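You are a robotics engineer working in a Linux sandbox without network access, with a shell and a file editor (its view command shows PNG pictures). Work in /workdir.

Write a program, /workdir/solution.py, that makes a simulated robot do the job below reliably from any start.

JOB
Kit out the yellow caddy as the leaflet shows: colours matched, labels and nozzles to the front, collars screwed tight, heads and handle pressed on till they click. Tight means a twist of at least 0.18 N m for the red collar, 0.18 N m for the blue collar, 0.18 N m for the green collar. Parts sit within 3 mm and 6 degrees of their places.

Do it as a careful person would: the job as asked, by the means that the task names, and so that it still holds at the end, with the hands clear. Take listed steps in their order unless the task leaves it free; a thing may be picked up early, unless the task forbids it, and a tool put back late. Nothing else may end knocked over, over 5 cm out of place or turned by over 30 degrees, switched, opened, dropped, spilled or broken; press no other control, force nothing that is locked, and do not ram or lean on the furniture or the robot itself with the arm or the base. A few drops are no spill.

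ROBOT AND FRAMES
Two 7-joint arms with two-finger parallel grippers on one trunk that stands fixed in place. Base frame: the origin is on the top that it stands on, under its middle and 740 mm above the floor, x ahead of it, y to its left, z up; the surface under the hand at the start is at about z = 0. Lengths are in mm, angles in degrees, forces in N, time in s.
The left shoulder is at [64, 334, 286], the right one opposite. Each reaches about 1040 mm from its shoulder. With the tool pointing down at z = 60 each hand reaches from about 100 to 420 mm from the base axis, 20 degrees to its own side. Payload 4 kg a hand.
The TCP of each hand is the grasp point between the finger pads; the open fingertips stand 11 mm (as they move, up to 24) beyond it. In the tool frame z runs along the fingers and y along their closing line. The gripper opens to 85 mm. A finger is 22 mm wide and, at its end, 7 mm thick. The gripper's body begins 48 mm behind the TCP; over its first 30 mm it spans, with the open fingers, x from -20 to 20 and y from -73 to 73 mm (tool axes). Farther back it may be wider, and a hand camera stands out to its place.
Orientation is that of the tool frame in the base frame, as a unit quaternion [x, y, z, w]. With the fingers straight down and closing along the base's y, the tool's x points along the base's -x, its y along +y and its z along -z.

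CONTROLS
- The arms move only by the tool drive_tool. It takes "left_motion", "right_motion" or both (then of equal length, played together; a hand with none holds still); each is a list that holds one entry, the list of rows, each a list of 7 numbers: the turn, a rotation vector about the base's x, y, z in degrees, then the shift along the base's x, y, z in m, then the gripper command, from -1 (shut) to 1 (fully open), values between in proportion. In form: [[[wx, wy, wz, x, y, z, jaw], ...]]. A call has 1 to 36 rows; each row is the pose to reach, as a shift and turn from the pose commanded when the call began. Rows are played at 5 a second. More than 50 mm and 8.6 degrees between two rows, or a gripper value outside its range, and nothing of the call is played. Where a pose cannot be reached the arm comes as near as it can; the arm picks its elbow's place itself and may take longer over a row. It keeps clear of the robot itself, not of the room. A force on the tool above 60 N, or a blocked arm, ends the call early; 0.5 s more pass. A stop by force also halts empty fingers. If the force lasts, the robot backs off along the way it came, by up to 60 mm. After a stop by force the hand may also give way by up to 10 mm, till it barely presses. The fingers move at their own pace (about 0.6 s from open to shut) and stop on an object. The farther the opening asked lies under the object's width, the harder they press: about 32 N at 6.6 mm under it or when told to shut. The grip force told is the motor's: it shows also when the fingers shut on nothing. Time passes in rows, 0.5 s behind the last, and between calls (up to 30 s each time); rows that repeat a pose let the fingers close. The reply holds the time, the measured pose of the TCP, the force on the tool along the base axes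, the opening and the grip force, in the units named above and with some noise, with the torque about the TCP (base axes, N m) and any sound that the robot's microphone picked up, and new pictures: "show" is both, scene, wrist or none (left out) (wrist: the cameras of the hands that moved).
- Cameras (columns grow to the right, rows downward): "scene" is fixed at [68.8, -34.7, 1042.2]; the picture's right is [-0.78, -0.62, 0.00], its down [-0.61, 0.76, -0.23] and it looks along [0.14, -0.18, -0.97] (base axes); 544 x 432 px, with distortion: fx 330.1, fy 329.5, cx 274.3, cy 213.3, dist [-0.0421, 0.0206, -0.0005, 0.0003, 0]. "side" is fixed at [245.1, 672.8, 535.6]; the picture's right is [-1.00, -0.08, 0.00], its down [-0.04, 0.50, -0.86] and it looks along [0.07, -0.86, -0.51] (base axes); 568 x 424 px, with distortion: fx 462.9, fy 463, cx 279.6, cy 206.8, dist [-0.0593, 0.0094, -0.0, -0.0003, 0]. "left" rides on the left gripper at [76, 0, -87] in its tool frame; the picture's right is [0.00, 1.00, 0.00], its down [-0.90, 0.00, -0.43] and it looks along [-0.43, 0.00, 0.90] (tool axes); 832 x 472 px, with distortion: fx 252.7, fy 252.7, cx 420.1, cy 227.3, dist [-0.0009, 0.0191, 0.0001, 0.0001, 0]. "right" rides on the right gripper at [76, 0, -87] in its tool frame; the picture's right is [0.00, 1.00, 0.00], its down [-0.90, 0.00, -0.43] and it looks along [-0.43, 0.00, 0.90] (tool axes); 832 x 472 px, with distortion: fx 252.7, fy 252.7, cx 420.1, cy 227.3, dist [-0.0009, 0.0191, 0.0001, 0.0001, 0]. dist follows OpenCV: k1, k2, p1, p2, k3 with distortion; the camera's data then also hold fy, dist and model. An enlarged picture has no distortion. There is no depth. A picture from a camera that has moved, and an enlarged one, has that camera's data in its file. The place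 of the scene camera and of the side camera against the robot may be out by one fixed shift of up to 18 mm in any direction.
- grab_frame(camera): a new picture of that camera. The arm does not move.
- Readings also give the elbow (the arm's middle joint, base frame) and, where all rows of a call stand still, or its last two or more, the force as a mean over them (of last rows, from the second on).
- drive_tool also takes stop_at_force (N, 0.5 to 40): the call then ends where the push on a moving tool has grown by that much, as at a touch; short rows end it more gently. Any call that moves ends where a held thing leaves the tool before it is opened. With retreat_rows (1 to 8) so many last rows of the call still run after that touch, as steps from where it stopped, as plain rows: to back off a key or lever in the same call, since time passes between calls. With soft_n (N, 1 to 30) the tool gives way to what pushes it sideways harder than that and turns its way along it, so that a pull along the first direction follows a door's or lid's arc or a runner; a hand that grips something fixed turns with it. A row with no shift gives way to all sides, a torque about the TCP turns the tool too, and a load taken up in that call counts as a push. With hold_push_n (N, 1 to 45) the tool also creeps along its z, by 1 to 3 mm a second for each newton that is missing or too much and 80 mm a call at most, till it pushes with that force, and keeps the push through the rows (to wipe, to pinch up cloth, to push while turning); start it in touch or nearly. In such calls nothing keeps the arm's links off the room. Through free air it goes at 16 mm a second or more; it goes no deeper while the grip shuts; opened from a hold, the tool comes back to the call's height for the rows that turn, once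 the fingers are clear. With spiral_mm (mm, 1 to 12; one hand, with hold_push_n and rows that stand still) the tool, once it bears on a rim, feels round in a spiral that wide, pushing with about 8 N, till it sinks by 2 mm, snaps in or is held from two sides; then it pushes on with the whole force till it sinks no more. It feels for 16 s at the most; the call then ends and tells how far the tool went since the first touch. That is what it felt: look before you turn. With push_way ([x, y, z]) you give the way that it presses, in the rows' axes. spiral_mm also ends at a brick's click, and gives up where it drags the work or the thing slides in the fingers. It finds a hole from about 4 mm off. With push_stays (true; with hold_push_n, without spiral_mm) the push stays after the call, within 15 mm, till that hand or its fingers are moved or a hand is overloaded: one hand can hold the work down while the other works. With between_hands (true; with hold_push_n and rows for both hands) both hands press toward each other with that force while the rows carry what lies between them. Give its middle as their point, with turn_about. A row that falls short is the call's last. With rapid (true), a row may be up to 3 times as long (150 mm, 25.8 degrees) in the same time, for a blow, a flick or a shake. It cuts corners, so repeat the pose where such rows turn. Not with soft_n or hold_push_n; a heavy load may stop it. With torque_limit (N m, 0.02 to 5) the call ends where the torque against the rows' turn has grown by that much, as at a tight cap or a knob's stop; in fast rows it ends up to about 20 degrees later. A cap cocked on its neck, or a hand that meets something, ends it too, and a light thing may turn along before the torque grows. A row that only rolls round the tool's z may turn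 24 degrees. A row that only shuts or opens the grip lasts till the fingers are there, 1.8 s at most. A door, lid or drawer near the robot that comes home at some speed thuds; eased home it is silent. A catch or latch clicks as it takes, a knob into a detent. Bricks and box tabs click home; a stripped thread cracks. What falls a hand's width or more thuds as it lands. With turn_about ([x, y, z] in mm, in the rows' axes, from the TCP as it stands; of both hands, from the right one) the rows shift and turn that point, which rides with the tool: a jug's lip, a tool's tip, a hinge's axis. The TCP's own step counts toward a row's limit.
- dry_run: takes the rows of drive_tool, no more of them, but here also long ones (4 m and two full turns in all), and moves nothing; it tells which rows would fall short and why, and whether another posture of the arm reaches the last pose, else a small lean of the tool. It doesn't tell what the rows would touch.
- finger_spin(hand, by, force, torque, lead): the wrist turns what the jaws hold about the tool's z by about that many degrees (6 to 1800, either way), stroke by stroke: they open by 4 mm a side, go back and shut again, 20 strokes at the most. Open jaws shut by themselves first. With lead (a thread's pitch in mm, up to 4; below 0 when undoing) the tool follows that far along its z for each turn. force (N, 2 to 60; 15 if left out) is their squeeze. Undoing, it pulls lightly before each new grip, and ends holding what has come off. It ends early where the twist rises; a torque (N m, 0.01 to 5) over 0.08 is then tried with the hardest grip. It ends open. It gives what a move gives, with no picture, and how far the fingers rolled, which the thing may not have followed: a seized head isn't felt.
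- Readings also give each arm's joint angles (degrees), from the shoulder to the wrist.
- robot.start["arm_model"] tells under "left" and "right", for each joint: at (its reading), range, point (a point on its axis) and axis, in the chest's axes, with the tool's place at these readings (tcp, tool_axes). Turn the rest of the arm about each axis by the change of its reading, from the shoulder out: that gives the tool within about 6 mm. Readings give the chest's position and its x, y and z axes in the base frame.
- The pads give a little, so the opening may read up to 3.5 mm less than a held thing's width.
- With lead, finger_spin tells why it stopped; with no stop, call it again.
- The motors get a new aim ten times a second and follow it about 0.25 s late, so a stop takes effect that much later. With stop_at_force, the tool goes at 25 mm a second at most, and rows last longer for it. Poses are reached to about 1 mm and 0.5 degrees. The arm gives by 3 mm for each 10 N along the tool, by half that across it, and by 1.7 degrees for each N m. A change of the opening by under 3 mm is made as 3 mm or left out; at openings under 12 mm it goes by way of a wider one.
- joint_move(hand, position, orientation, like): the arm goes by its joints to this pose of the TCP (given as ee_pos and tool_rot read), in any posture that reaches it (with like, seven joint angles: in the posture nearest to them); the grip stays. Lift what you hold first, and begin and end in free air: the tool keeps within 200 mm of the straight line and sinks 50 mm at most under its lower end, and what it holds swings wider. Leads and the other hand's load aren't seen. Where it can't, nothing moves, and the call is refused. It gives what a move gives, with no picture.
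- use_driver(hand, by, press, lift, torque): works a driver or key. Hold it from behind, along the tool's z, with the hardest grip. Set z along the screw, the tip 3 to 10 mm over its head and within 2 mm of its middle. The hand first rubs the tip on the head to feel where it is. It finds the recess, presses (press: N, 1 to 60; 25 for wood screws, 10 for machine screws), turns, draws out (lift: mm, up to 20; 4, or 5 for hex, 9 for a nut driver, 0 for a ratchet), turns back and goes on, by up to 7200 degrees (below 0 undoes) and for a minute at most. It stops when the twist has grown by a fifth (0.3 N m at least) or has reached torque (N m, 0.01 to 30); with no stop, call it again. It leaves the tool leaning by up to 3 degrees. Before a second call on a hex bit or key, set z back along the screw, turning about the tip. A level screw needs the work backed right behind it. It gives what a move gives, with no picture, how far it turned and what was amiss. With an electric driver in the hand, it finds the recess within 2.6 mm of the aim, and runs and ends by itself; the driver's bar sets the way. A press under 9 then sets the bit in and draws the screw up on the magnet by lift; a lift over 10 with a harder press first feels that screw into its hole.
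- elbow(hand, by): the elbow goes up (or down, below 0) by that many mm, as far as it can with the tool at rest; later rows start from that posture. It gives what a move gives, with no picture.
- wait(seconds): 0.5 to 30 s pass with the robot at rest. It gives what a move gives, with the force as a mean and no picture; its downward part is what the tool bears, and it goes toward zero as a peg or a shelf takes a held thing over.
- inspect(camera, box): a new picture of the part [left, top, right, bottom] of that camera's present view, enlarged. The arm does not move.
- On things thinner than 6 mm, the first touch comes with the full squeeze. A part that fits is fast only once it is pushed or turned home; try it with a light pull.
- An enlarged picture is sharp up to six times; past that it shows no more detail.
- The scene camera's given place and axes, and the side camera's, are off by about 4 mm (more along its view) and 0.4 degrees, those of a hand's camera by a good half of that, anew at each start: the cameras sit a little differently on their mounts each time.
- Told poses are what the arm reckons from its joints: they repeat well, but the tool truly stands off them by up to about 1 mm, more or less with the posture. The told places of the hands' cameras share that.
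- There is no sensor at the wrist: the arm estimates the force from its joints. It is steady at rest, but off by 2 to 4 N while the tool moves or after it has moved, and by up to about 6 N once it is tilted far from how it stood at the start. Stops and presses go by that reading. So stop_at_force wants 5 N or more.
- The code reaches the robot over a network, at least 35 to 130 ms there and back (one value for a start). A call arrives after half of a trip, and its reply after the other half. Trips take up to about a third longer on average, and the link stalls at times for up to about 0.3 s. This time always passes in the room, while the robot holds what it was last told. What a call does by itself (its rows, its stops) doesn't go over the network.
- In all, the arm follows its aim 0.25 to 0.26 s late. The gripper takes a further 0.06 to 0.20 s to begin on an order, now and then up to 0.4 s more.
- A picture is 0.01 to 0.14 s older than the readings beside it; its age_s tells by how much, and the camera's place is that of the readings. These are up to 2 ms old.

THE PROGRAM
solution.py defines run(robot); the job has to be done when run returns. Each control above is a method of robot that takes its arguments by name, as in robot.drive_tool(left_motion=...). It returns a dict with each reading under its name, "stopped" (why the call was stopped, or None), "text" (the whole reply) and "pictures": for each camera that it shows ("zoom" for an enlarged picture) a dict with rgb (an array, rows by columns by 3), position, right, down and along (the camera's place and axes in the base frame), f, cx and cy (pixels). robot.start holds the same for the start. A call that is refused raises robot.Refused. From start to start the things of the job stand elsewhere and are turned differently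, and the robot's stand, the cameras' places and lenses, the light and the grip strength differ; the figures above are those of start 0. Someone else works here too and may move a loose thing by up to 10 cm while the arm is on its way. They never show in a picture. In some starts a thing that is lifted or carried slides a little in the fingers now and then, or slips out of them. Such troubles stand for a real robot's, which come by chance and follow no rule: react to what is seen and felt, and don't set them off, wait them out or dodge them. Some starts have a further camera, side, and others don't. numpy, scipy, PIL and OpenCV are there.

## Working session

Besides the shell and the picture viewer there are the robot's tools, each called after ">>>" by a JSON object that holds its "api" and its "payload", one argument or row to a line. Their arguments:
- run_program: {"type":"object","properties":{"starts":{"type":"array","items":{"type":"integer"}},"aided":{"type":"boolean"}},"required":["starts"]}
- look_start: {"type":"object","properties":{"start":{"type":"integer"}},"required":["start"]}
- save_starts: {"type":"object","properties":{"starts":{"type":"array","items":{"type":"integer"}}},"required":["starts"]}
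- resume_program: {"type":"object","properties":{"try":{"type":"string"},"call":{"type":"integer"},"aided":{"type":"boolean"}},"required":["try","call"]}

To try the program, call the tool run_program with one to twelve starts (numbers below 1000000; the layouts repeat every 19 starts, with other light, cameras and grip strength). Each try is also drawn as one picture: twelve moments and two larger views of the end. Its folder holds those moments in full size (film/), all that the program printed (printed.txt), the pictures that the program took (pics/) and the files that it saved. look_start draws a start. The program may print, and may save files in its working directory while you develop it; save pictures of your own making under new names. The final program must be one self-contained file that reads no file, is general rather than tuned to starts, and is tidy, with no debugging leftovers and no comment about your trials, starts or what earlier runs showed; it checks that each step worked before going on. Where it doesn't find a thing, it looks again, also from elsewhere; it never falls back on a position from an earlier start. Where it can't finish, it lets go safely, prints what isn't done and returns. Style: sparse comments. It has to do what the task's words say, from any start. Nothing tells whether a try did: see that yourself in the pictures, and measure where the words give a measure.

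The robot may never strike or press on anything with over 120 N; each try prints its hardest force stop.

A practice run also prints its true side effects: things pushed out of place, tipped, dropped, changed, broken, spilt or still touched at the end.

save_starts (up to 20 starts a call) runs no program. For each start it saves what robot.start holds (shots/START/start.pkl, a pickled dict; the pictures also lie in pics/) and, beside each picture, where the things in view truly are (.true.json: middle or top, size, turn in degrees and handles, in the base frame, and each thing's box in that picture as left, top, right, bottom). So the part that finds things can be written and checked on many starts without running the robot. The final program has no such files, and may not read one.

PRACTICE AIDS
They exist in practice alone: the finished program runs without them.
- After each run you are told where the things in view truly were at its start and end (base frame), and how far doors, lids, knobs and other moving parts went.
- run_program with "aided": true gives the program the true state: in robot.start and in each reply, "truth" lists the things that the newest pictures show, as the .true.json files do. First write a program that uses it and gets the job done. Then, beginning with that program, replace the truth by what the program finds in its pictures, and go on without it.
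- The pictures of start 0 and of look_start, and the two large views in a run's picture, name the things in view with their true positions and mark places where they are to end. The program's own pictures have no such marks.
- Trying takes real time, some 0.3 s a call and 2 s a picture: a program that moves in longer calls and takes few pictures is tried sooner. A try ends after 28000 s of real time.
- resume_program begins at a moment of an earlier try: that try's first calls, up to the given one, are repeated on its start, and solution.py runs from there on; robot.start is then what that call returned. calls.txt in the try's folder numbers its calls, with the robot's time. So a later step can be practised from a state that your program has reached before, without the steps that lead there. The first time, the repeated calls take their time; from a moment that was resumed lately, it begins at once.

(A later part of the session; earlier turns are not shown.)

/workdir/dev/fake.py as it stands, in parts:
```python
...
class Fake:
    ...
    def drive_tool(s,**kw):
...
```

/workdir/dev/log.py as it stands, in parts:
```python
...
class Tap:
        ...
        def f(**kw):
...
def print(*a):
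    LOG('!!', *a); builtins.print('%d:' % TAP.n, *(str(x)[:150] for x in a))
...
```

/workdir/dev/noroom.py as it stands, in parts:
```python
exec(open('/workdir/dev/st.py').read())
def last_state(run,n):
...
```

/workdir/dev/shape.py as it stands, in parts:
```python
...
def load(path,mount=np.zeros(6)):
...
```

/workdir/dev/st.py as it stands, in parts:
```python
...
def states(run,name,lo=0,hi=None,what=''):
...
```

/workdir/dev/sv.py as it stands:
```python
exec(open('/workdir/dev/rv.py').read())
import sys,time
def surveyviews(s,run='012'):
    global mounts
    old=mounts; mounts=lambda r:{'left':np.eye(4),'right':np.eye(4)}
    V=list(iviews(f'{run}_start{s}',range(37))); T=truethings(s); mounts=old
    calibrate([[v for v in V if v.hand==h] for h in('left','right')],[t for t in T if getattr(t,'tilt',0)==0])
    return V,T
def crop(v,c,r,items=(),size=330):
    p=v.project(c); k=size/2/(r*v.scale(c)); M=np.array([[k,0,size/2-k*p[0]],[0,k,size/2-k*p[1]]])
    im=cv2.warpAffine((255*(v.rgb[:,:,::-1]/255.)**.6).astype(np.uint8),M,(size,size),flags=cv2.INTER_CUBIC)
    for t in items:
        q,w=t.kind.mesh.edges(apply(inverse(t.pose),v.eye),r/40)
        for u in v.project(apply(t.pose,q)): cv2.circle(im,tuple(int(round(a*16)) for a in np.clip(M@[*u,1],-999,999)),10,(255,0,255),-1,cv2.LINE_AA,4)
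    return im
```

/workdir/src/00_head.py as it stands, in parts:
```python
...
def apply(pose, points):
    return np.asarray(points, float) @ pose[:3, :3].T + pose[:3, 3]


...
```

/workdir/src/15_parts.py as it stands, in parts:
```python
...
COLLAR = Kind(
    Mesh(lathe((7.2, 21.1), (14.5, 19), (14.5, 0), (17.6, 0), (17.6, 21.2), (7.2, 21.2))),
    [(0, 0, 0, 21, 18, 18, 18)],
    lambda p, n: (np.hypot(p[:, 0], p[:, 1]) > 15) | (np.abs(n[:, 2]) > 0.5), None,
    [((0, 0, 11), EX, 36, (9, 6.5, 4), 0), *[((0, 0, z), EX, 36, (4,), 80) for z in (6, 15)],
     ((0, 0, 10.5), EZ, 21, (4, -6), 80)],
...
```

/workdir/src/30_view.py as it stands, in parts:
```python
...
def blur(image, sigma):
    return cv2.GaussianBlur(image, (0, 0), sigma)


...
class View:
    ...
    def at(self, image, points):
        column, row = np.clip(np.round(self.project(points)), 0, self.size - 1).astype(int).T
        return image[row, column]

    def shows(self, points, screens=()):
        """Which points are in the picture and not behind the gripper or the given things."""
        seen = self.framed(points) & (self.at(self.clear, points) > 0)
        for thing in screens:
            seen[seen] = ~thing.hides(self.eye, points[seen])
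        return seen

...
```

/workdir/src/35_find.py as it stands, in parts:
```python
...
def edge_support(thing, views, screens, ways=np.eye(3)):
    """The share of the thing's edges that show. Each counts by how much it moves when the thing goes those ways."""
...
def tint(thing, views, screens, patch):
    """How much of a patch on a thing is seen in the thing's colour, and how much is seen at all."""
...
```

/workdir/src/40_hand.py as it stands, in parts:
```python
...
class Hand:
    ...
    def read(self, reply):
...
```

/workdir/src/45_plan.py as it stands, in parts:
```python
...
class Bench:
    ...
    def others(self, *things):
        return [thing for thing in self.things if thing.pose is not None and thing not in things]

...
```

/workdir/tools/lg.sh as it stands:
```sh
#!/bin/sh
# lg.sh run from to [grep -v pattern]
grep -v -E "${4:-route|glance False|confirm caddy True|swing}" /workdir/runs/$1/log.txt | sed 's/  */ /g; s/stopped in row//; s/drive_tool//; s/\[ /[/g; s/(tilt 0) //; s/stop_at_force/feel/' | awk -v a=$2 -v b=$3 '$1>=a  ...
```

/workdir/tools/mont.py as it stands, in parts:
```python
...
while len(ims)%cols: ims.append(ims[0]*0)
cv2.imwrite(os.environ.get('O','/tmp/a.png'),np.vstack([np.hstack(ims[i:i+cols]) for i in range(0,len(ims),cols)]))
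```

View /workdir/runs/030_start105/film.png

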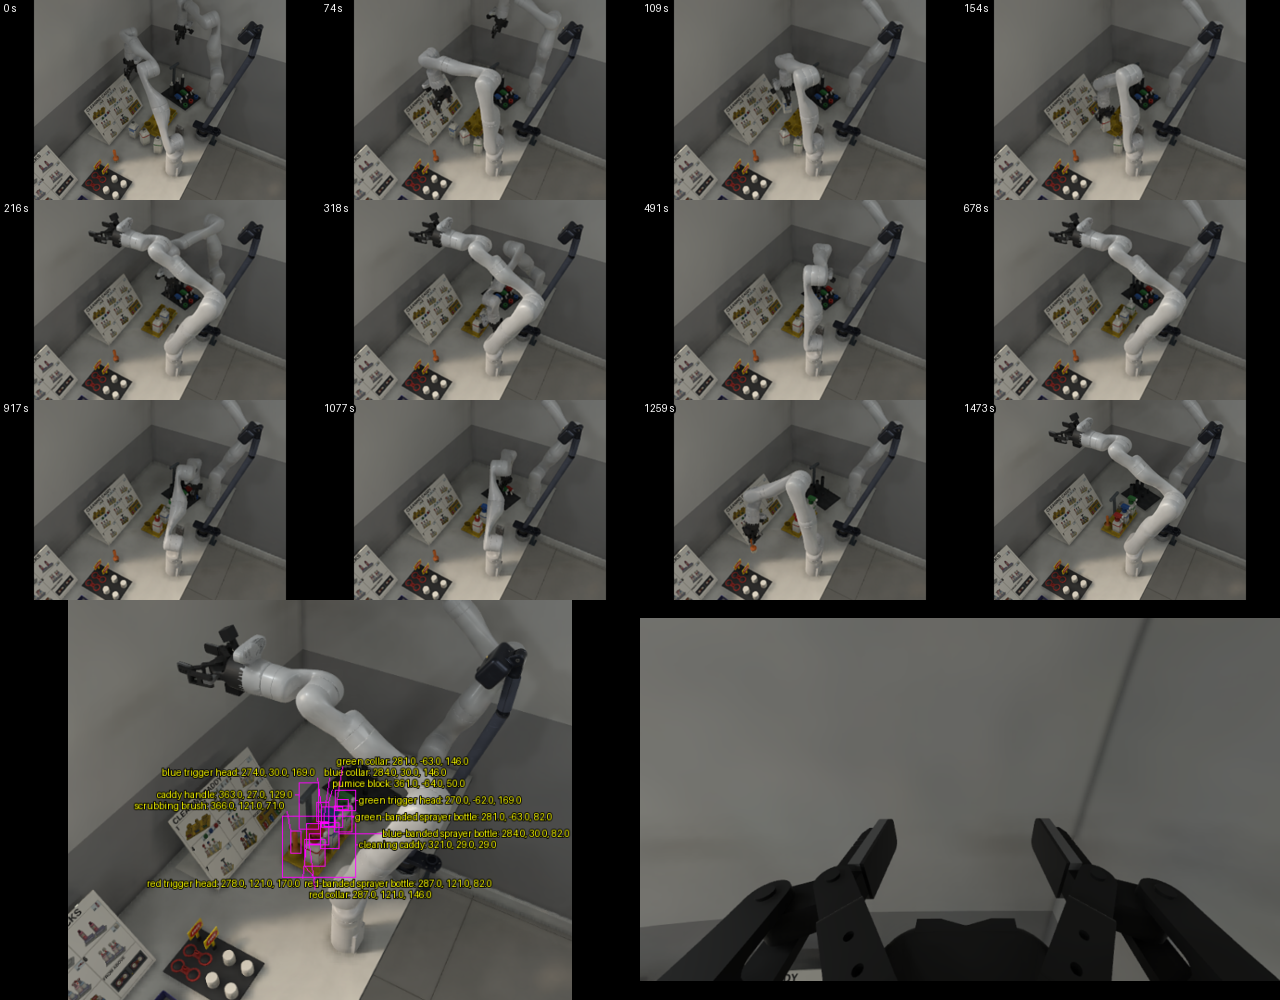

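```bash
cd /workdir; python3 tools/odd.py runs/030* | grep -v -E "spot .* True|check_hold.*sup 0.[5-9]" | cut -c1-150
```

```text
== 030_start100 ['791', '1270']
162 . {} left [332.2, 120.1, 287.0] F [0.8, 0.3, -0.1] w 0.0 ['heard: thud', ' 5 (left hand): the held thing left the tool; the commanded pose is now 
162 !! Setback: the red bottle slipped out
212 transfer red bottle left (384 40 37|-66 0) w 54.0/70.0 c 0 stop (456 222 27|-30 90) cpu 11
== 030_start101 ['710', '1192']
186 !! Setback: the red dip tube slipped out
470 confirm blue collar True at [242.5 -52.3 146.7] yaw 5 lean 0.0 sup 0.39
475 confirm blue collar False at [242.2 -52.5 146.7] yaw 5 lean 0.0 sup 0.00
533 . {'hold_push_n': 45} left [151.3, -67.2, 181.4] F [-2.8, 6.9, 43.4] w 23.5 ['heard: snap']
597 !! Setback: the brush slipped out
== 030_start102 ['821', '1309']
98 glance True sup 0.73
137 . {} right [335.9, -49.5, 349.0] F [-0.9, 0.2, -0.7] w 0.0 ['heard: thud, thud', ' 5 (right hand): the held thing left the tool; the commanded pos
137 !! Setback: the blue dip tube slipped out
374 confirm blue collar False at [200. -317.3 18.6] yaw -6 lean 0.0 sup 0.00
== 030_start103 ['592', '978']
210 inspect blue dip tube True at [337.1 46.6 103.4] yaw -18 lean 0.0 sup 0.49
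473 . {'hold_push_n': 45} right [431.3, 46.0, 182.9] F [-8.1, -3.7, 45.5] w 23.6 ['heard: snap']
== 030_start104 ['710', '1155']
662 . {'feel': 7} left [346.0, 118.5, 286.7] F [-1.1, 0.5, 0.5] w 20.0 [' 4 (left hand): FORCE']
666 . {'feel': 7} left [346.7, 123.0, 244.8] F [-1.3, 0.4, -1.2] w 20.0 []
== 030_start105 ['911', '1473']
144 . {} right [230.3, 198.3, 291.2] F [0.2, -0.6, 0.0] w 0.0 ['heard: thud', ' 9 (right hand): the held thing left the tool; the commanded pose is no
144 !! Setback: the green bottle slipped out
185 transfer green bottle right (132 134 40|37 7) w 54.0/70.0 c 80 stop (176 -58 27|-30 90) cpu 10
233 transfer green bottle left (133 -133 37|-120 8) w 54.0/70.0 c 0 stop (344 342 27|30 90) cpu 10
799 !! Setback: the handle slipped out
```

```bash
cd /workdir; export OMP_NUM_THREADS=1 OPENBLAS_NUM_THREADS=1; tools/lg.sh 030_start102 92 104; tools/lg.sh 030_start102 366 425 "route|swing|elbow" | cut -c1-120; cat > /tmp/t6.py <<'E'
exec(open('/workdir/dev/st.py').read())
ims=[]
for run,n in (('030_start101',470),('030_start101',475),('030_start102',374)):
    for job,a,k in states(run,'confirm',n,n,'blue collar'):
        t=a[0]
        if t.kind is not COLLAR: continue
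        for v in a[1]:
            ims.append(crop(v,t.middle,50,[t],330)); O=job.bench.others(t)
            sp=apply(t.pose,t.kind.tinted[:,:3]); m=v.shows(sp,[t,*O]); hsv=cv2.cvtColor(v.at(blur(v.rgb.astype(np.float32),.7),sp[m])[None],cv2.COLOR_RGB2HSV)[0] if m.any() else np.zeros((1,3))
            print(run,k,np.round(tint(t,[v],O,t.kind.tinted),3),edge_support(t,[v],O).round(2),m.sum(),np.percentile(hsv,[10,50,90],axis=0).T.round(2).tolist())
cv2.imwrite('/tmp/a.png',np.hstack(ims))
E
python3 /tmp/t6.py
```

```text
93 inspect blue bottle True at [189.3 50.4 83.3] yaw -86 lean 0.2 sup 0.85
93 install ======== blue bottle done=True
93 transfer green bottle right (48 175 147|-39 15) w 27.5/43.5 c 60
98 spot pumice block True at [170.7 417.3 37.5] yaw 147 lean 0.0 sup 0.73
98 glance True sup 0.73
98 transfer green bottle right (48 175 147|-39 15) w 27.5/43.5 c 60
100 confirm green bottle True at [44.6 178. 71.1] yaw 111 lean 0.0 sup 0.77
102 .  {'feel': 12} right [47.1, 175.5, 146.6] F [0.0, 3.1, 0.0] w 43.7 []
103 take green bottle w 27.6 q [84.1 30.9 0.7 99. -19.1 43.5 -109.5]
367 confirm blue collar True at [200. -317.3 18.6] yaw -6 lean 0.0 sup 0.85
369 .  {'feel': 12} left [200.0, -316.9, 33.1] F [-0.5, -1.3, 0.9] w 52.3 []
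372 transfer blue collar left (200 -317 33|-21 0) w 36/52 c 0
374 confirm blue collar False at [200. -317.3 18.6] yaw -6 lean 0.0 sup 0.00
379 glance False sup 0.85
403 glance False sup 0.82
403 spot blue collar True at [196.9 -235.9 18.6] yaw 0 lean 0.0 sup 0.77
407 glance False sup 0.86
030_start101 470 [0. 0.] 0.33 2 [[225.75, 253.33, 280.91], [0.03, 0.07, 0.12], [88.4, 98.2, 107.99]]
030_start101 470 [0. 0.] 0.41 2 [[215.06, 217.72, 220.38], [0.07, 0.08, 0.1], [80.24, 90.23, 100.23]]Traceback (most recent call last):
  File "/tmp/t6.py", line 10, in <module>
    print(run,k,np.round(tint(t,[v],O,t.kind.tinted),3),edge_support(t,[v],O).round(2),m.sum(),np.percentile(hsv,[10,50,90],axis=0).T.round(2).tolist())
                                                        ^^^^^^^^^^^^^^^^^^^^^^^^^^^
AttributeError: 'float' object has no attribute 'round'
```

>>> {"api": "run_program", "payload": {
  "starts": [106,107,108,109,110,111],
  "aided": false
}}

```text
start 106: the program ran to its end; ended at 1125 s after 687 calls; force stops 0; side effects: none; picture: runs/031_start106/film.png
truly, at the start (base frame, mm): cleaning caddy middle [305.0, 110.0, 29.0], turned -83.0 degrees; red-banded sprayer bottle middle [499.0, 492.0, 70.0], turned -126.0 degrees; dip tube middle [370.0, -117.0, 88.0], turned -98.0 degrees; blue-banded sprayer bottle middle [446.0, 312.0, 70.0], turned -102.0 degrees; dip tube middle [361.0, -181.0, 88.0], turned -98.0 degrees; green-banded sprayer bottle middle [451.0, 70.0, 70.0], turned -108.0 degrees; dip tube middle [352.0, -244.0, 88.0], turned -98.0 degrees; scrubbing brush middle [255.0, 426.0, 59.0], turned 112.0 degrees; pumice block middle [281.0, 325.0, 38.0], turned 5.0 degrees; red collar middle [215.0, -159.0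, 19.0], turned -98.0 degrees; red trigger head middle [277.0, -233.0, 46.0], turned -98.0 degrees; blue collar middle [205.0, -222.0, 19.0], turned -98.0 degrees; blue trigger head middle [296.0, -106.0, 46.0], turned -98.0 degrees; green collar middle [224.0, -96.0, 19.0], turned -98.0 degrees; green trigger head middle [286.0, -170.0, 46.0], turned -98.0 degrees; caddy handle middle [419.0, -220.0, 125.0], turned -98.0 degrees
truly, at the end (base frame, mm): cleaning caddy middle [305.0, 110.0, 29.0], turned -83.0 degrees; red-banded sprayer bottle middle [255.0, 197.0, 82.0], turned -84.0 degrees; dip tube middle [267.0, 106.0, 103.0], turned -71.0 degrees; blue-banded sprayer bottle middle [267.0, 106.0, 82.0], turned -83.0 degrees; dip tube middle [277.0, 15.0, 103.0], turned -55.0 degrees; green-banded sprayer bottle middle [277.0, 14.0, 82.0], turned -83.0 degrees; dip tube middle [256.0, 197.0, 103.0], turned -28.0 degrees; scrubbing brush middle [336.0, 205.0, 71.0], turned 59.0 degrees; pumice block middle [356.0, 24.0, 50.0], turned -83.0 degrees; red collar middle [255.0, 197.0, 146.0], turned -63.0 degrees; red trigger head middle [246.0, 196.0, 170.0], turned -83.0 degrees; blue collar middle [267.0, 106.0, 146.0], turned -95.0 degrees; blue trigger head middle [257.0, 105.0, 170.0], turned -83.0 degrees; green collar middle [277.0, 14.0, 146.0], turned -116.0 degrees; green trigger head middle [267.0, 14.0, 169.0], turned -83.0 degrees; caddy handle middle [346.0, 115.0, 129.0], turned 97.0 degrees
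687: The caddy is kitted out.

start 107: the program ran to its end; ended at 1443 s after 930 calls; force stops 0; side effects: none; picture: runs/031_start107/film.png
truly, at the start (base frame, mm): cleaning caddy middle [293.0, 158.0, 29.0], turned -86.0 degrees; red-banded sprayer bottle middle [119.0, 435.0, 70.0], turned -73.0 degrees; dip tube middle [311.0, -97.0, 88.0], turned -104.0 degrees; blue-banded sprayer bottle middle [82.0, 202.0, 70.0], turned -176.0 degrees; dip tube middle [296.0, -159.0, 88.0], turned -104.0 degrees; green-banded sprayer bottle middle [303.0, 361.0, 70.0], turned 116.0 degrees; dip tube middle [280.0, -221.0, 88.0], turned -104.0 degrees; scrubbing brush middle [419.0, 280.0, 59.0], turned -65.0 degrees; pumice block middle [389.0, 417.0, 38.0], turned -54.0 degrees; red collar middle [152.0, -123.0, 19.0], turned -104.0 degrees; red trigger head middle [207.0, -203.0, 46.0], turned -104.0 degrees; blue collar middle [137.0, -185.0, 19.0], turned -104.0 degrees; blue trigger head middle [238.0, -79.0, 46.0], turned -104.0 degrees; green collar middle [168.0, -61.0, 19.0], turned -104.0 degrees; green trigger head middle [222.0, -141.0, 46.0], turned -104.0 degrees; caddy handle middle [350.0, -203.0, 125.0], turned -104.0 degrees
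truly, at the end (base frame, mm): cleaning caddy middle [293.0, 158.0, 29.0], turned -86.0 degrees; red-banded sprayer bottle middle [248.0, 248.0, 82.0], turned -86.0 degrees; dip tube middle [247.0, 248.0, 103.0], turned -81.0 degrees; blue-banded sprayer bottle middle [256.0, 157.0, 82.0], turned -86.0 degrees; dip tube middle [261.0, 64.0, 103.0], turned -86.0 degrees; green-banded sprayer bottle middle [261.0, 65.0, 82.0], turned -86.0 degrees; dip tube middle [256.0, 156.0, 103.0], turned -31.0 degrees; scrubbing brush middle [329.0, 253.0, 71.0], turned -101.0 degrees; pumice block middle [341.0, 70.0, 50.0], turned 94.0 degrees; red collar middle [248.0, 248.0, 146.0], turned -67.0 degrees; red trigger head middle [238.0, 248.0, 169.0], turned -86.0 degrees; blue collar middle [256.0, 157.0, 146.0], turned -71.0 degrees; blue trigger head middle [246.0, 156.0, 170.0], turned -87.0 degrees; green collar middle [261.0, 65.0, 146.0], turned -81.0 degrees; green trigger head middle [252.0, 64.0, 169.0], turned -87.0 degrees; caddy handle middle [335.0, 161.0, 129.0], turned 94.0 degrees
578: Setback: the green head slipped out
930: The caddy is kitted out.

start 108: the program ran to its end; ended at 1188 s after 709 calls; force stops 0; side effects: none; picture: runs/031_start108/film.png
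truly, at the start (base frame, mm): cleaning caddy middle [251.0, 11.0, 29.0], turned -90.0 degrees; red-banded sprayer bottle middle [134.0, 195.0, 70.0], turned -94.0 degrees; dip tube middle [363.0, -222.0, 88.0], turned -105.0 degrees; blue-banded sprayer bottle middle [456.0, 294.0, 70.0], turned 85.0 degrees; dip tube middle [346.0, -283.0, 88.0], turned -105.0 degrees; green-banded sprayer bottle middle [402.0, 10.0, 70.0], turned 147.0 degrees; dip tube middle [329.0, -345.0, 88.0], turned -105.0 degrees; scrubbing brush middle [222.0, 233.0, 59.0], turned 52.0 degrees; pumice block middle [223.0, 323.0, 38.0], turned -179.0 degrees; red collar middle [203.0, -244.0, 19.0], turned -105.0 degrees; red trigger head middle [256.0, -325.0, 46.0], turned -105.0 degrees; blue collar middle [179.0, -323.0, 19.0], turned -110.0 degrees; blue trigger head middle [290.0, -201.0, 46.0], turned -105.0 degrees; green collar middle [220.0, -182.0, 19.0], turned -105.0 degrees; green trigger head middle [273.0, -263.0, 46.0], turned -105.0 degrees; caddy handle middle [399.0, -329.0, 125.0], turned -105.0 degrees
truly, at the end (base frame, mm): cleaning caddy middle [251.0, 11.0, 29.0], turned -90.0 degrees; red-banded sprayer bottle middle [212.0, 101.0, 82.0], turned -90.0 degrees; dip tube middle [213.0, 101.0, 103.0], turned -59.0 degrees; blue-banded sprayer bottle middle [212.0, 10.0, 82.0], turned -90.0 degrees; dip tube middle [212.0, -82.0, 103.0], turned -46.0 degrees; green-banded sprayer bottle middle [212.0, -82.0, 82.0], turned -90.0 degrees; dip tube middle [212.0, 10.0, 103.0], turned 159.0 degrees; scrubbing brush middle [293.0, 102.0, 71.0], turned 18.0 degrees; pumice block middle [294.0, -80.0, 50.0], turned -90.0 degrees; red collar middle [212.0, 101.0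, 146.0], turned -144.0 degrees; red trigger head middle [203.0, 101.0, 170.0], turned -89.0 degrees; blue collar middle [212.0, 10.0, 146.0], turned 131.0 degrees; blue trigger head middle [203.0, 10.0, 169.0], turned -90.0 degrees; green collar middle [212.0, -82.0, 146.0], turned 25.0 degrees; green trigger head middle [203.0, -82.0, 170.0], turned -89.0 degrees; caddy handle middle [293.0, 11.0, 129.0], turned -91.0 degrees
709: The caddy is kitted out.

start 109: the program ran to its end; ended at 1065 s after 631 calls; force stops 0; side effects: none; picture: runs/031_start109/film.png
truly, at the start (base frame, mm): cleaning caddy middle [305.0, 20.0, 29.0], turned -90.0 degrees; red-banded sprayer bottle middle [444.0, 14.0, 70.0], turned 68.0 degrees; dip tube middle [344.0, -247.0, 88.0], turned -105.0 degrees; blue-banded sprayer bottle middle [413.0, 414.0, 70.0], turned 62.0 degrees; dip tube middle [327.0, -308.0, 88.0], turned -105.0 degrees; green-banded sprayer bottle middle [137.0, 50.0, 70.0], turned -165.0 degrees; dip tube middle [310.0, -370.0, 88.0], turned -105.0 degrees; scrubbing brush middle [199.0, 256.0, 59.0], turned 51.0 degrees; pumice block middle [349.0, 237.0, 38.0], turned 4.0 degrees; red collar middle [184.0, -269.0, 19.0], turned -105.0 degrees; red trigger head middle [237.0, -350.0, 46.0], turned -105.0 degrees; blue collar middle [156.0, -332.0, 19.0], turned -46.0 degrees; blue trigger head middle [271.0, -227.0, 46.0], turned -105.0 degrees; green collar middle [201.0, -207.0, 19.0], turned -105.0 degrees; green trigger head middle [254.0, -288.0, 46.0], turned -105.0 degrees; caddy handle middle [380.0, -354.0, 125.0], turned -105.0 degrees
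truly, at the end (base frame, mm): cleaning caddy middle [305.0, 20.0, 29.0], turned -90.0 degrees; red-banded sprayer bottle middle [267.0, 112.0, 82.0], turned -90.0 degrees; dip tube middle [267.0, 111.0, 103.0], turned -53.0 degrees; blue-banded sprayer bottle middle [267.0, 20.0, 82.0], turned -92.0 degrees; dip tube middle [267.0, 19.0, 103.0], turned -54.0 degrees; green-banded sprayer bottle middle [267.0, -72.0, 82.0], turned -91.0 degrees; dip tube middle [267.0, -72.0, 103.0], turned -52.0 degrees; scrubbing brush middle [347.0, 111.0, 71.0], turned -16.0 degrees; pumice block middle [347.0, -72.0, 50.0], turned 90.0 degrees; red collar middle [267.0, 112.0, 146.0], turned -112.0 degrees; red trigger head middle [257.0, 111.0, 170.0], turned -90.0 degrees; blue collar middle [267.0, 20.0, 146.0], turned -114.0 degrees; blue trigger head middle [257.0, 19.0, 169.0], turned -90.0 degrees; green collar middle [267.0, -72.0, 146.0], turned -94.0 degrees; green trigger head middle [257.0, -73.0, 169.0], turned -90.0 degrees; caddy handle middle [347.0, 20.0, 129.0], turned -90.0 degrees
631: The caddy is kitted out.

start 110: the program ran to its end; ended at 1393 s after 838 calls; force stops 0; side effects: none; picture: runs/031_start110/film.png
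truly, at the start (base frame, mm): cleaning caddy middle [292.0, -52.0, 29.0], turned -91.0 degrees; red-banded sprayer bottle middle [422.0, -13.0, 70.0], turned -110.0 degrees; dip tube middle [389.0, -304.0, 88.0], turned -93.0 degrees; blue-banded sprayer bottle middle [425.0, 309.0, 70.0], turned 12.0 degrees; dip tube middle [385.0, -368.0, 88.0], turned -93.0 degrees; green-banded sprayer bottle middle [421.0, 176.0, 70.0], turned -155.0 degrees; dip tube middle [381.0, -432.0, 88.0], turned -93.0 degrees; scrubbing brush middle [205.0, 254.0, 59.0], turned 97.0 degrees; pumice block middle [133.0, -97.0, 38.0], turned -120.0 degrees; red collar middle [219.0, -360.0, 19.0], turned 20.0 degrees; red trigger head middle [306.0, -427.0, 46.0], turned -93.0 degrees; blue collar middle [233.0, -423.0, 19.0], turned -93.0 degrees; blue trigger head middle [311.0, -271.0, 21.0], turned 87.0 degrees; green collar middle [241.0, -295.0, 19.0], turned -93.0 degrees; green trigger head middle [309.0, -363.0, 46.0], turned -93.0 degrees; caddy handle middle [446.0, -402.0, 125.0], turned -93.0 degrees
truly, at the end (base frame, mm): cleaning caddy middle [292.0, -52.0, 29.0], turned -91.0 degrees; red-banded sprayer bottle middle [256.0, 41.0, 82.0], turned -90.0 degrees; dip tube middle [257.0, 41.0, 103.0], turned -42.0 degrees; blue-banded sprayer bottle middle [254.0, -52.0, 82.0], turned -92.0 degrees; dip tube middle [250.0, -143.0, 103.0], turned -14.0 degrees; green-banded sprayer bottle middle [251.0, -143.0, 82.0], turned -91.0 degrees; dip tube middle [255.0, -52.0, 103.0], turned -21.0 degrees; scrubbing brush middle [335.0, 38.0, 71.0], turned 28.0 degrees; pumice block middle [331.0, -144.0, 50.0], turned 89.0 degrees; red collar middle [256.0, 41.0, 146.0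], turned 37.0 degrees; red trigger head middle [246.0, 41.0, 170.0], turned -92.0 degrees; blue collar middle [254.0, -52.0, 146.0], turned 31.0 degrees; blue trigger head middle [244.0, -52.0, 169.0], turned -91.0 degrees; green collar middle [251.0, -143.0, 146.0], turned -113.0 degrees; green trigger head middle [241.0, -142.0, 169.0], turned -91.0 degrees; caddy handle middle [334.0, -53.0, 129.0], turned -91.0 degrees
838: The caddy is kitted out.

start 111: the program ran to its end; ended at 1679 s after 973 calls; force stops 0; side effects: none; picture: runs/031_start111/film.png
truly, at the start (base frame, mm): cleaning caddy middle [265.0, -53.0, 29.0], turned -86.0 degrees; red-banded sprayer bottle middle [108.0, 149.0, 70.0], turned 169.0 degrees; dip tube middle [360.0, -348.0, 88.0], turned -101.0 degrees; blue-banded sprayer bottle middle [331.0, 186.0, 70.0], turned 117.0 degrees; dip tube middle [348.0, -410.0, 88.0], turned -101.0 degrees; green-banded sprayer bottle middle [458.0, -182.0, 70.0], turned -61.0 degrees; dip tube middle [335.0, -473.0, 88.0], turned -101.0 degrees; scrubbing brush middle [167.0, 281.0, 59.0], turned 105.0 degrees; pumice block middle [428.0, -9.0, 38.0], turned -97.0 degrees; red collar middle [203.0, -381.0, 19.0], turned -101.0 degrees; red trigger head middle [246.0, -465.0, 20.0], turned -149.0 degrees; blue collar middle [190.0, -444.0, 19.0], turned -101.0 degrees; blue trigger head middle [286.0, -333.0, 46.0], turned -101.0 degrees; green collar middle [215.0, -318.0, 19.0], turned -101.0 degrees; green trigger head middle [274.0, -395.0, 46.0], turned -101.0 degrees; caddy handle middle [403.0, -452.0, 125.0], turned -101.0 degrees
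truly, at the end (base frame, mm): cleaning caddy middle [265.0, -53.0, 29.0], turned -86.0 degrees; red-banded sprayer bottle middle [221.0, 36.0, 82.0], turned -84.0 degrees; dip tube middle [222.0, 36.0, 103.0], turned -20.0 degrees; blue-banded sprayer bottle middle [228.0, -56.0, 82.0], turned -86.0 degrees; dip tube middle [228.0, -56.0, 103.0], turned -28.0 degrees; green-banded sprayer bottle middle [234.0, -148.0, 82.0], turned -88.0 degrees; dip tube middle [234.0, -147.0, 103.0], turned -27.0 degrees; scrubbing brush middle [299.0, 42.0, 71.0], turned 76.0 degrees; pumice block middle [314.0, -142.0, 50.0], turned -86.0 degrees; red collar middle [221.0, 36.0, 146.0], turned 16.0 degrees; red trigger head middle [211.0, 35.0, 170.0], turned -86.0 degrees; blue collar middle [228.0, -56.0, 146.0], turned -2.0 degrees; blue trigger head middle [218.0, -57.0, 170.0], turned -86.0 degrees; green collar middle [234.0, -148.0, 146.0], turned -55.0 degrees; green trigger head middle [224.0, -149.0, 169.0], turned -85.0 degrees; caddy handle middle [307.0, -50.0, 129.0], turned 94.0 degrees
973: The caddy is kitted out.
```

```bash
cd /workdir; python3 tools/odd.py runs/031* | grep -v -E "spot .* True|check_hold.*sup 0.[5-9]" | cut -c1-150
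```

```text
== 031_start106 ['687', '1125']
208 inspect blue dip tube True at [267. 104.7 103.3] yaw -38 lean 0.1 sup 0.49
== 031_start107 ['930', '1443']
130 confirm red bottle False at [119.9 437.1 71.1] yaw -163 lean 0.0 sup 0.00
155 spot red bottle False at [119.9 437.1 71.1] yaw -163 lean 0.0 sup 0.28
155 confirm red bottle False at [119.9 437.1 71.1] yaw -163 lean 0.0 sup 0.09
578 . {} left [238.6, -84.9, 249.7] F [0.0, -0.5, 1.5] w 0.0 ['heard: thud', ' 8 (left hand): the held thing left the tool; the commanded pose is now 
578 !! Setback: the green head slipped out
637 spot green head False at [52.9 62.8 11.8] yaw -128 lean 90.0 sup 0.17
670 transfer green head left (69 71 22|30 23) w 71.5/85.0 c 43 stop (225 397 12|150 90) cpu 13
== 031_start108 ['709', '1188']
== 031_start109 ['631', '1065']
436 . {'hold_push_n': 45} left [267.9, 18.5, 181.1] F [-4.3, 3.4, 38.6] w 23.5 ['heard: snap']
== 031_start110 ['838', '1393']
590 transfer blue head right (307 -256 24|-78 10) w 71.5/85.0 c 31 stop (410 172 12|90 90) cpu 16
661 . {} left [240.1, -57.8, 211.2] F [-0.9, -0.4, 2.7] w 81.2 ['heard: snap']
675 . {'hold_push_n': 45} left [253.8, -52.7, 181.0] F [-3.0, 5.4, 42.4] w 23.6 []
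676 . {'hold_push_n': 45} left [253.8, -52.8, 180.9] F [-3.2, 5.9, 44.6] w 23.6 []
685 . {'hold_push_n': 45} left [254.1, -53.0, 223.8] F [-3.9, 6.4, 43.9] w 0.0 []
686 . {'hold_push_n': 45} left [254.0, -53.5, 223.8] F [-4.6, 7.1, 45.7] w 0.0 []
== 031_start111 ['973', '1679']
511 spot red head False lost sup 0.02 cpu 10
520 spot red head False lost sup 0.00 cpu 10
548 spot red head False lost sup 0.26 cpu 11
556 spot red head False lost sup 0.10 cpu 12
681 . {} right [233.5, -147.0, 194.8] F [2.6, -0.9, -0.9] w 36.3 ['heard: pop']
686 transfer red head right (233 -461 31|166 7) w 71.5/85.0 c 43 stop (235 215 12|-30 90) cpu 16
732 confirm red head False at [240. 200. 11.8] yaw -29 lean 90.0 sup 0.21
732 confirm red head False at [240. 200. 11.8] yaw -29 lean 90.0 sup 0.00
751 transfer red head right (293 131 23|157 0) w 71.5/85.0 c 43 stop (128 170 12|0 90) cpu 16
```

```bash
cd /workdir; tools/lg.sh 031_start111 36 37 | cut -c1-120; tools/lg.sh 031_start111 555 690 | cut -c1-170; grep -h "pop" runs/*/log.txt | sed 's/  */ /g' | cut -c1-200
```

```text
36 spot caddy True at [263.9 -53.8 27.5] yaw -86 lean 0.0 sup 0.59
36 spot red collar True at [200.9 -381.5 18.6] yaw 0 lean 0.0 sup 0.71
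36 spot blue collar True at [188.3 -444.3 18.6] yaw -180 lean 0.0 sup 0.66
36 spot green collar True at [213.6 -318.8 18.6] yaw 0 lean 0.0 sup 0.69
36 spot parts tray True at [302.3 -401.7 68.8] yaw -101 lean 0.0 sup 0.60
36 spot red head False lost sup 0.45 cpu 12
36 spot blue head True at [284.9 -332.8 46.7] yaw -101 lean 3.7 sup 0.74
36 spot green head True at [272.1 -395.2 46.7] yaw -101 lean 3.7 sup 0.72
36 spot red dip tube True at [359.4 -347.7 88.8] yaw -101 lean 0.0 sup 0.64
36 spot blue dip tube True at [346.6 -410.3 88.8] yaw -101 lean 0.0 sup 0.63
36 spot green dip tube True at [334. -473. 88.7] yaw -101 lean 0.0 sup 0.59
36 spot handle True at [402.6 -451.6 125.1] yaw -101 lean 0.0 sup 0.69
36 spot red bottle True at [107. 148.5 71.2] yaw 169 lean 0.0 sup 0.59 cpu 4
36 spot blue bottle True at [329.9 185.6 71.1] yaw 117 lean 0.0 sup 0.64 cpu 3
36 spot green bottle True at [457. -182.5 71.2] yaw -60 lean 0.0 sup 0.72 cpu 4
36 spot brush True at [166. 280.4 59. ] yaw -0 lean 0.0 sup 0.72
36 spot pumice block True at [426.3 -9.6 37.7] yaw 83 lean 0.2 sup 0.64 cpu 4
36 spot red head False lost sup 0.40 cpu 12
36 spot blue head True at [285. -332.6 46.7] yaw -101 lean 3.7 sup 0.76
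36 spot green head True at [272.1 -395. 46.6] yaw -101 lean 3.7 sup 0.75
36 spot pumice block True at [426.3 -9.6 37.7] yaw 83 lean 0.2 sup 0.67
36 survey [0.11, 0.7, 0.86, -0.13, 0.17, -0.02] [1.74, 0.91, 0.17, 0.23, -0.2, 0.09][[1.5, 0.0, -1.4, -1.5], [1.0, 0.0, 
36 transfer green bottle left (457 -182 97|-60 0) w 54.0/70.0 c 0
556 spot red head False lost sup 0.10 cpu 12
570 spot red head True at [245.2 -464.4 20.5] yaw -60 lean 90.6 sup 0.68 cpu 7
593 elbow {'hand': 'left', 'by': 59.93560540666583} -12.7 None
614 elbow {'hand': 'right', 'by': 189.75943858602417} 18.5 None
616 elbow {'hand': 'right', 'by': 65.40627058333158} 17.1 None
617 spot red head True at [245.1 -464.5 20.5] yaw -60 lean 90.6 sup 0.72 cpu 7
617 transfer blue head right (293 -334 73|-11 4) w 24.0/40.0 c 0
625 confirm blue head True at [285.2 -333. 46.7] yaw -101 lean 3.7 sup 0.88
627 .  {'feel': 12} right [294.0, -334.5, 72.3] F [-0.6, 0.2, 0.8] w 39.6 []
628 take blue head w 23.9 q [-3.7 21.3 -1.3 139.6 -1.2 23.2 -7.9]
638 check_hold blue head at [214.9 -58.1 220.7] yaw -85 lean 2.2 sup 0.66 [0.2 -0. 2.6 0. -1.7 -0.4]
639 confirm blue collar True at [225.9 -56.5 146.5] yaw -86 lean 0.2 sup 0.88
642 .  {'feel': 7} right [226.1, -56.1, 209.0] F [1.0, -0.1, 0.4] w 23.9 [' 10 (right hand): FORCE']
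643 .  {'hold_push_n': 25} right [227.5, -55.5, 198.7] F [-0.4, -3.1, 23.4] w 23.9 []
644 .  {'hold_push_n': 35} right [227.2, -55.2, 194.5] F [-1.1, -4.9, 36.1] w 23.9 ['heard: snap']
645 .  {'hold_push_n': 4} right [226.8, -55.7, 194.5] F [1.4, -1.4, 4.2] w 23.9 []
650 inspect blue head True at [216.4 -57.1 168.1] yaw -86 lean 0.3 sup 0.86
650 install ======== blue head done=True
650 transfer green head right (281 -397 73|-11 4) w 24.0/40.0 c 0
660 confirm green head True at [272.7 -395.5 46.6] yaw -101 lean 3.7 sup 0.88
662 .  {'feel': 12} right [280.6, -396.8, 72.0] F [1.8, -2.3, -1.0] w 40.5 []
663 take green head w 23.9 q [-12. 20.8 6. 140.5 -4.5 22.5 10.3]
674 check_hold green head at [221.5 -150. 220.7] yaw -85 lean 1.1 sup 0.66 [0.1 0. 2. 0. -1. -0.2]
675 confirm green collar True at [233. -147.5 146. ] yaw -86 lean 0.2 sup 0.84
678 .  {'feel': 7} right [233.4, -146.9, 206.7] F [2.8, -1.4, 2.7] w 23.9 []
679 .  {'hold_push_n': 25} right [234.5, -146.3, 194.7] F [0.2, -4.3, 26.2] w 23.9 ['heard: snap']
680 .  {'hold_push_n': 4} right [233.7, -146.9, 194.7] F [3.2, -1.1, 4.4] w 23.9 []
681 .  {} right [233.5, -147.0, 194.8] F [2.6, -0.9, -0.9] w 36.3 ['heard: pop']
686 inspect green head True at [222.2 -148.9 168. ] yaw -85 lean 0.4 sup 0.84
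686 install ======== green head done=True
686 transfer red head right (233 -461 31|166 7) w 71.5/85.0 c 43 stop (235 215 12|-30 90) cpu 16
 681 1217 . drive_tool {} right [233.5, -147.0, 194.8] F [2.6, -0.9, -0.9] w 36.3 ['heard: pop']
```

```bash
cd /workdir; python3 - <<'E'
import pickle,glob
i=-1
for fn in ['replies.pkl']+['replies%d.pkl'%k for k in range(1,6)]:
    try: f=open('/workdir/runs/031_start111/'+fn,'rb')
    except: break
    while f.peek(1):
        n,kw,r=pickle.load(f); i+=1
        if i in (680,681,682): print(i,n,{k:(v if 'motion' not in k else [round(x,4) for x in v[0][-1]]) for k,v in kw.items()},[l for l in r['text'].split('\n') if not l.startswith(('left','chest'))])
E
sed -n 679,683p runs/031_start111/calls.txt | cut -c1-200
cat > solution.py <<'E'
def run(robot):
    def go(z, jaw, **k):
        r = robot.drive_tool(right_motion=[[[0, 0, 0, 0, 0, z * (i + 1) / 5000, jaw] for i in range(5)]], **k)
        print(r['right_ee_pos'], r['right_force'], r['right_width'], [l for l in r['text'].split('\n') if 'heard' in l])
    print(robot.start['right_ee_pos'], [l for l in robot.start['text'].split('\n') if 'heard' in l])
    go(0, -0.15); go(0, -1); go(4, -1); go(16, -1)
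E
```

```text
680 drive_tool {'right_motion': [0.0, 0.0, 0.0, 0.0, 0.0, 0.0, -1.0], 'hold_push_n': 4, 'push_way': [0, 0, -1]} ['clock: 1215.5', 'right_ee_pos: [233.7, -146.9, 194.7]', 'right_tool_rot: [0.998, 0.038, -0.056, 0.0]', 'right_force: [3.2, -1.1, 4.4]', 'right_mean force: [2.89, -1.5, 5.42]', 'right_torque: [0.12, 0.46, -0.04]', 'right_width: 23.9', 'right_gripper_force: 35.9', 'right_joint angles: [23.7, 6.0, -19.1, 124.5, -2.7, 54.8, -36.7]', 'right_elbow: [100.0, -318.8, 705.0]', "right joints allow a turn about the tool's z of: [140.0, -310.0]"]
681 drive_tool {'right_motion': [0.0, 0.0, 0.0, 0.0, 0.0, 0.0, -0.1553]} ['clock: 1217.1', 'right_ee_pos: [233.5, -147.0, 194.8]', 'right_tool_rot: [0.998, 0.039, -0.056, 0.0]', 'right_force: [2.6, -0.9, -0.9]', 'right_mean force: [2.48, -1.16, -0.64]', 'right_torque: [0.01, 0.42, -0.04]', 'right_width: 36.3', 'right_gripper_force: 0.0', 'right_joint angles: [23.7, 5.9, -19.1, 124.5, -2.8, 54.8, -36.5]', 'right_elbow: [100.0, -318.8, 705.0]', "right joints allow a turn about the tool's z of: [140.0, -310.0]", 'heard: pop']
682 drive_tool {'right_motion': [0.0, 0.0, 0.0, 0.0039, 0.0002, 0.0348, -0.1553]} ['clock: 1218.3', 'right_ee_pos: [237.5, -147.1, 228.7]', 'right_tool_rot: [0.998, 0.039, -0.058, 0.001]', 'right_force: [1.2, -1.2, 0.0]', 'right_torque: [0.17, 0.22, -0.21]', 'right_width: 36.3', 'right_gripper_force: 0.1', 'right_joint angles: [22.8, 3.0, -18.6, 119.9, -3.6, 62.5, -35.1]', 'right_elbow: [80.9, -327.0, 706.0]', "right joints allow a turn about the tool's z of: [140.0, -210.0]"]
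679 1213.0 s drive_tool
680 1215.5 s drive_tool
681 1217.1 s drive_tool
682 1218.3 s drive_tool
683 1219.6 s drive_tool
```

>>> {"api": "resume_program", "payload": {
  "try": "031_start111",
  "call": 681,
  "aided": true
}}

```text
start 111: the program ran to its end; ended at 1224 s after 4 calls; force stops 0; side effects: cd head green is still touched; picture: runs/032_start111/film.png
truly, at the start (base frame, mm): cleaning caddy middle [265.0, -53.0, 29.0], turned -86.0 degrees; red-banded sprayer bottle middle [108.0, 149.0, 70.0], turned 169.0 degrees; dip tube middle [360.0, -348.0, 88.0], turned -101.0 degrees; blue-banded sprayer bottle middle [331.0, 186.0, 70.0], turned 117.0 degrees; dip tube middle [348.0, -410.0, 88.0], turned -101.0 degrees; green-banded sprayer bottle middle [458.0, -182.0, 70.0], turned -61.0 degrees; dip tube middle [335.0, -473.0, 88.0], turned -101.0 degrees; scrubbing brush middle [167.0, 281.0, 59.0], turned 105.0 degrees; pumice block middle [428.0, -9.0, 38.0], turned -97.0 degrees; red collar middle [203.0, -381.0, 19.0], turned -101.0 degrees; red trigger head middle [246.0, -465.0, 20.0], turned -149.0 degrees; blue collar middle [190.0, -444.0, 19.0], turned -101.0 degrees; blue trigger head middle [286.0, -333.0, 46.0], turned -101.0 degrees; green collar middle [215.0, -318.0, 19.0], turned -101.0 degrees; green trigger head middle [274.0, -395.0, 46.0], turned -101.0 degrees; caddy handle middle [403.0, -452.0, 125.0], turned -101.0 degrees
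truly, at the end (base frame, mm): cleaning caddy middle [265.0, -53.0, 29.0], turned -86.0 degrees; red-banded sprayer bottle middle [221.0, 35.0, 82.0], turned -85.0 degrees; dip tube middle [221.0, 35.0, 103.0], turned -21.0 degrees; blue-banded sprayer bottle middle [228.0, -56.0, 82.0], turned -86.0 degrees; dip tube middle [228.0, -56.0, 103.0], turned -28.0 degrees; green-banded sprayer bottle middle [234.0, -147.0, 82.0], turned -87.0 degrees; dip tube middle [234.0, -147.0, 103.0], turned -27.0 degrees; scrubbing brush middle [167.0, 281.0, 59.0], turned 105.0 degrees; pumice block middle [428.0, -9.0, 38.0], turned -97.0 degrees; red collar middle [221.0, 35.0, 146.0], turned 16.0 degrees; red trigger head middle [246.0, -465.0, 20.0], turned -145.0 degrees; blue collar middle [228.0, -56.0, 146.0], turned -2.0 degrees; blue trigger head middle [218.0, -57.0, 170.0], turned -86.0 degrees; green collar middle [234.0, -148.0, 146.0], turned -54.0 degrees; green trigger head middle [224.0, -148.0, 188.0], turned -85.0 degrees; caddy handle middle [403.0, -452.0, 125.0], turned -101.0 degrees
[233.3, -147.0, 194.8] ['heard: pop']
[233.3, -146.9, 194.8] [2.5, -0.9, -0.9] 36.3 []
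[233.3, -147.0, 194.8] [2.4, -1.0, -0.9] 23.9 []
[233.3, -146.9, 196.7] [2.4, -0.7, -1.9] 23.9 []
[233.4, -147.2, 213.7] [2.8, -0.6, 0.0] 23.9 []
```

```bash
cd /workdir
cat > /tmp/lib.py <<'E'
class X:
    def __init__(s, robot, side): s.r, s.side = robot, side
    def say(s, tag, r):
        k = s.side + '_'
        print(tag, r[k + 'ee_pos'], r[k + 'force'], r[k + 'torque'], r[k + 'width'], [l for l in r['text'].split('\n') if 'heard' in l])
    def go(s, z, jaw, n=5, **k):
        s.say(f'z{z} j{jaw} {k.get("hold_push_n", "")}', s.r.drive_tool(**{s.side + '_motion': [[[0, 0, 0, 0, 0, z * (i + 1) / 1000 / n, jaw] for i in range(n)]]}, **k))
    def push(s, f): s.go(0, -1, 9, hold_push_n=f, push_way=[0, 0, -1])
    def truth(s, word):
        r = s.r.grab_frame(camera='scene')
        print('   ', [(t['name'][:14], t['centre']) for t in r['truth'] if word in t['name']])
E
cat /tmp/lib.py > solution.py; cat >> solution.py <<'E'
def run(robot):
    x = X(robot, 'right')
    x.go(0, -1); x.push(25); x.push(35); x.push(4); x.go(0, -0.15); x.go(0, -1); x.go(3, -1); x.go(3, -1); x.go(6, -1); x.truth('green')
    x.go(-12, -1); x.push(25); x.push(4); x.go(0, -0.15); x.go(0, -1); x.go(3, -1); x.go(3, -1); x.go(6, -1); x.truth('green')
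E
```

```text
(no output)
```

>>> {"api": "resume_program", "payload": {
  "try": "031_start111",
  "call": 681,
  "aided": true
}}

```text
start 111: the program ran to its end; ended at 1252 s after 19 calls; force stops 0; side effects: cd head green is still touched; picture: runs/033_start111/film.png
truly, at the start (base frame, mm): cleaning caddy middle [265.0, -53.0, 29.0], turned -86.0 degrees; red-banded sprayer bottle middle [108.0, 149.0, 70.0], turned 169.0 degrees; dip tube middle [360.0, -348.0, 88.0], turned -101.0 degrees; blue-banded sprayer bottle middle [331.0, 186.0, 70.0], turned 117.0 degrees; dip tube middle [348.0, -410.0, 88.0], turned -101.0 degrees; green-banded sprayer bottle middle [458.0, -182.0, 70.0], turned -61.0 degrees; dip tube middle [335.0, -473.0, 88.0], turned -101.0 degrees; scrubbing brush middle [167.0, 281.0, 59.0], turned 105.0 degrees; pumice block middle [428.0, -9.0, 38.0], turned -97.0 degrees; red collar middle [203.0, -381.0, 19.0], turned -101.0 degrees; red trigger head middle [246.0, -465.0, 20.0], turned -149.0 degrees; blue collar middle [190.0, -444.0, 19.0], turned -101.0 degrees; blue trigger head middle [286.0, -333.0, 46.0], turned -101.0 degrees; green collar middle [215.0, -318.0, 19.0], turned -101.0 degrees; green trigger head middle [274.0, -395.0, 46.0], turned -101.0 degrees; caddy handle middle [403.0, -452.0, 125.0], turned -101.0 degrees
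truly, at the end (base frame, mm): cleaning caddy middle [265.0, -53.0, 29.0], turned -86.0 degrees; red-banded sprayer bottle middle [221.0, 35.0, 82.0], turned -85.0 degrees; dip tube middle [222.0, 35.0, 103.0], turned -21.0 degrees; blue-banded sprayer bottle middle [228.0, -56.0, 82.0], turned -86.0 degrees; green-banded sprayer bottle middle [234.0, -148.0, 92.0], turned -88.0 degrees; scrubbing brush middle [167.0, 281.0, 59.0], turned 105.0 degrees; pumice block middle [428.0, -9.0, 38.0], turned -97.0 degrees; red collar middle [221.0, 35.0, 146.0], turned 16.0 degrees; red trigger head middle [246.0, -465.0, 20.0], turned -145.0 degrees; blue collar middle [228.0, -56.0, 146.0], turned -2.0 degrees; blue trigger head middle [218.0, -57.0, 170.0], turned -86.0 degrees; green collar middle [234.0, -148.0, 156.0], turned -55.0 degrees; green trigger head middle [225.0, -148.0, 179.0], turned -85.0 degrees; caddy handle middle [403.0, -452.0, 125.0], turned -101.0 degrees; sprayer parts holder middle [303.0, -402.0, 69.0], turned -101.0 degrees; caddy leaflet middle [618.0, 24.0, 133.0], turned -91.0 degrees
z0 j-1  [233.3, -147.0, 194.8] [2.6, -1.1, -0.9] [0.02, 0.43, -0.03] 23.9 []
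z0 j-1 25 [234.1, -146.9, 194.7] [-1.4, -5.1, 23.9] [-0.05, 0.57, 0.12] 23.9 []
z0 j-1 35 [234.2, -147.0, 194.6] [-3.0, -6.5, 34.6] [-0.16, 0.6, 0.14] 23.9 []
z0 j-1 4 [233.8, -147.0, 194.7] [1.4, -2.0, 5.0] [-0.01, 0.38, 0.0] 23.9 []
z0 j-0.15  [233.7, -147.0, 194.7] [2.6, -0.9, -0.9] [0.0, 0.37, -0.07] 36.3 []
z0 j-1  [233.7, -147.1, 194.7] [2.6, -1.0, -1.1] [-0.01, 0.36, -0.05] 23.9 []
z3 j-1  [233.6, -146.8, 195.3] [2.5, -0.8, -2.0] [-0.05, 0.41, -0.07] 23.9 []
z3 j-1  [233.5, -147.1, 198.8] [2.3, -0.8, -1.9] [-0.01, 0.29, -0.1] 23.9 []
z6 j-1  [234.0, -146.7, 204.7] [2.5, -0.3, -1.8] [-0.12, 0.34, -0.09] 23.9 []
    [('green-banded s', [234.0, -147.0, 84.0]), ('green collar', [235.0, -147.0, 149.0]), ('green trigger ', [225.0, -148.0, 179.0])]
z-12 j-1  [234.0, -146.7, 197.1] [1.7, -2.2, 9.7] [-0.01, 0.62, -0.08] 23.9 []
z0 j-1 25 [234.6, -146.3, 194.7] [-0.7, -3.5, 26.1] [-0.13, 0.51, -0.05] 23.9 ['heard: snap']
z0 j-1 4 [234.2, -146.6, 194.8] [2.2, -0.8, 4.9] [0.09, 0.3, -0.06] 23.9 []
z0 j-0.15  [233.7, -146.8, 194.9] [1.9, -0.4, -0.8] [0.12, 0.25, -0.08] 36.3 []
z0 j-1  [233.7, -146.8, 195.0] [1.9, -0.3, -0.5] [0.1, 0.22, -0.07] 23.9 []
z3 j-1  [233.8, -146.6, 195.6] [2.1, -0.4, -1.7] [0.07, 0.21, -0.08] 23.9 []
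z3 j-1  [234.1, -146.8, 198.4] [2.2, -0.8, -1.6] [0.12, 0.23, -0.17] 23.9 []
z6 j-1  [234.2, -146.8, 204.4] [1.8, -0.4, -1.8] [0.07, 0.26, -0.2] 23.9 []
    [('green-banded s', [234.0, -148.0, 92.0]), ('green collar', [234.0, -148.0, 156.0]), ('green trigger ', [225.0, -148.0, 179.0])]
```

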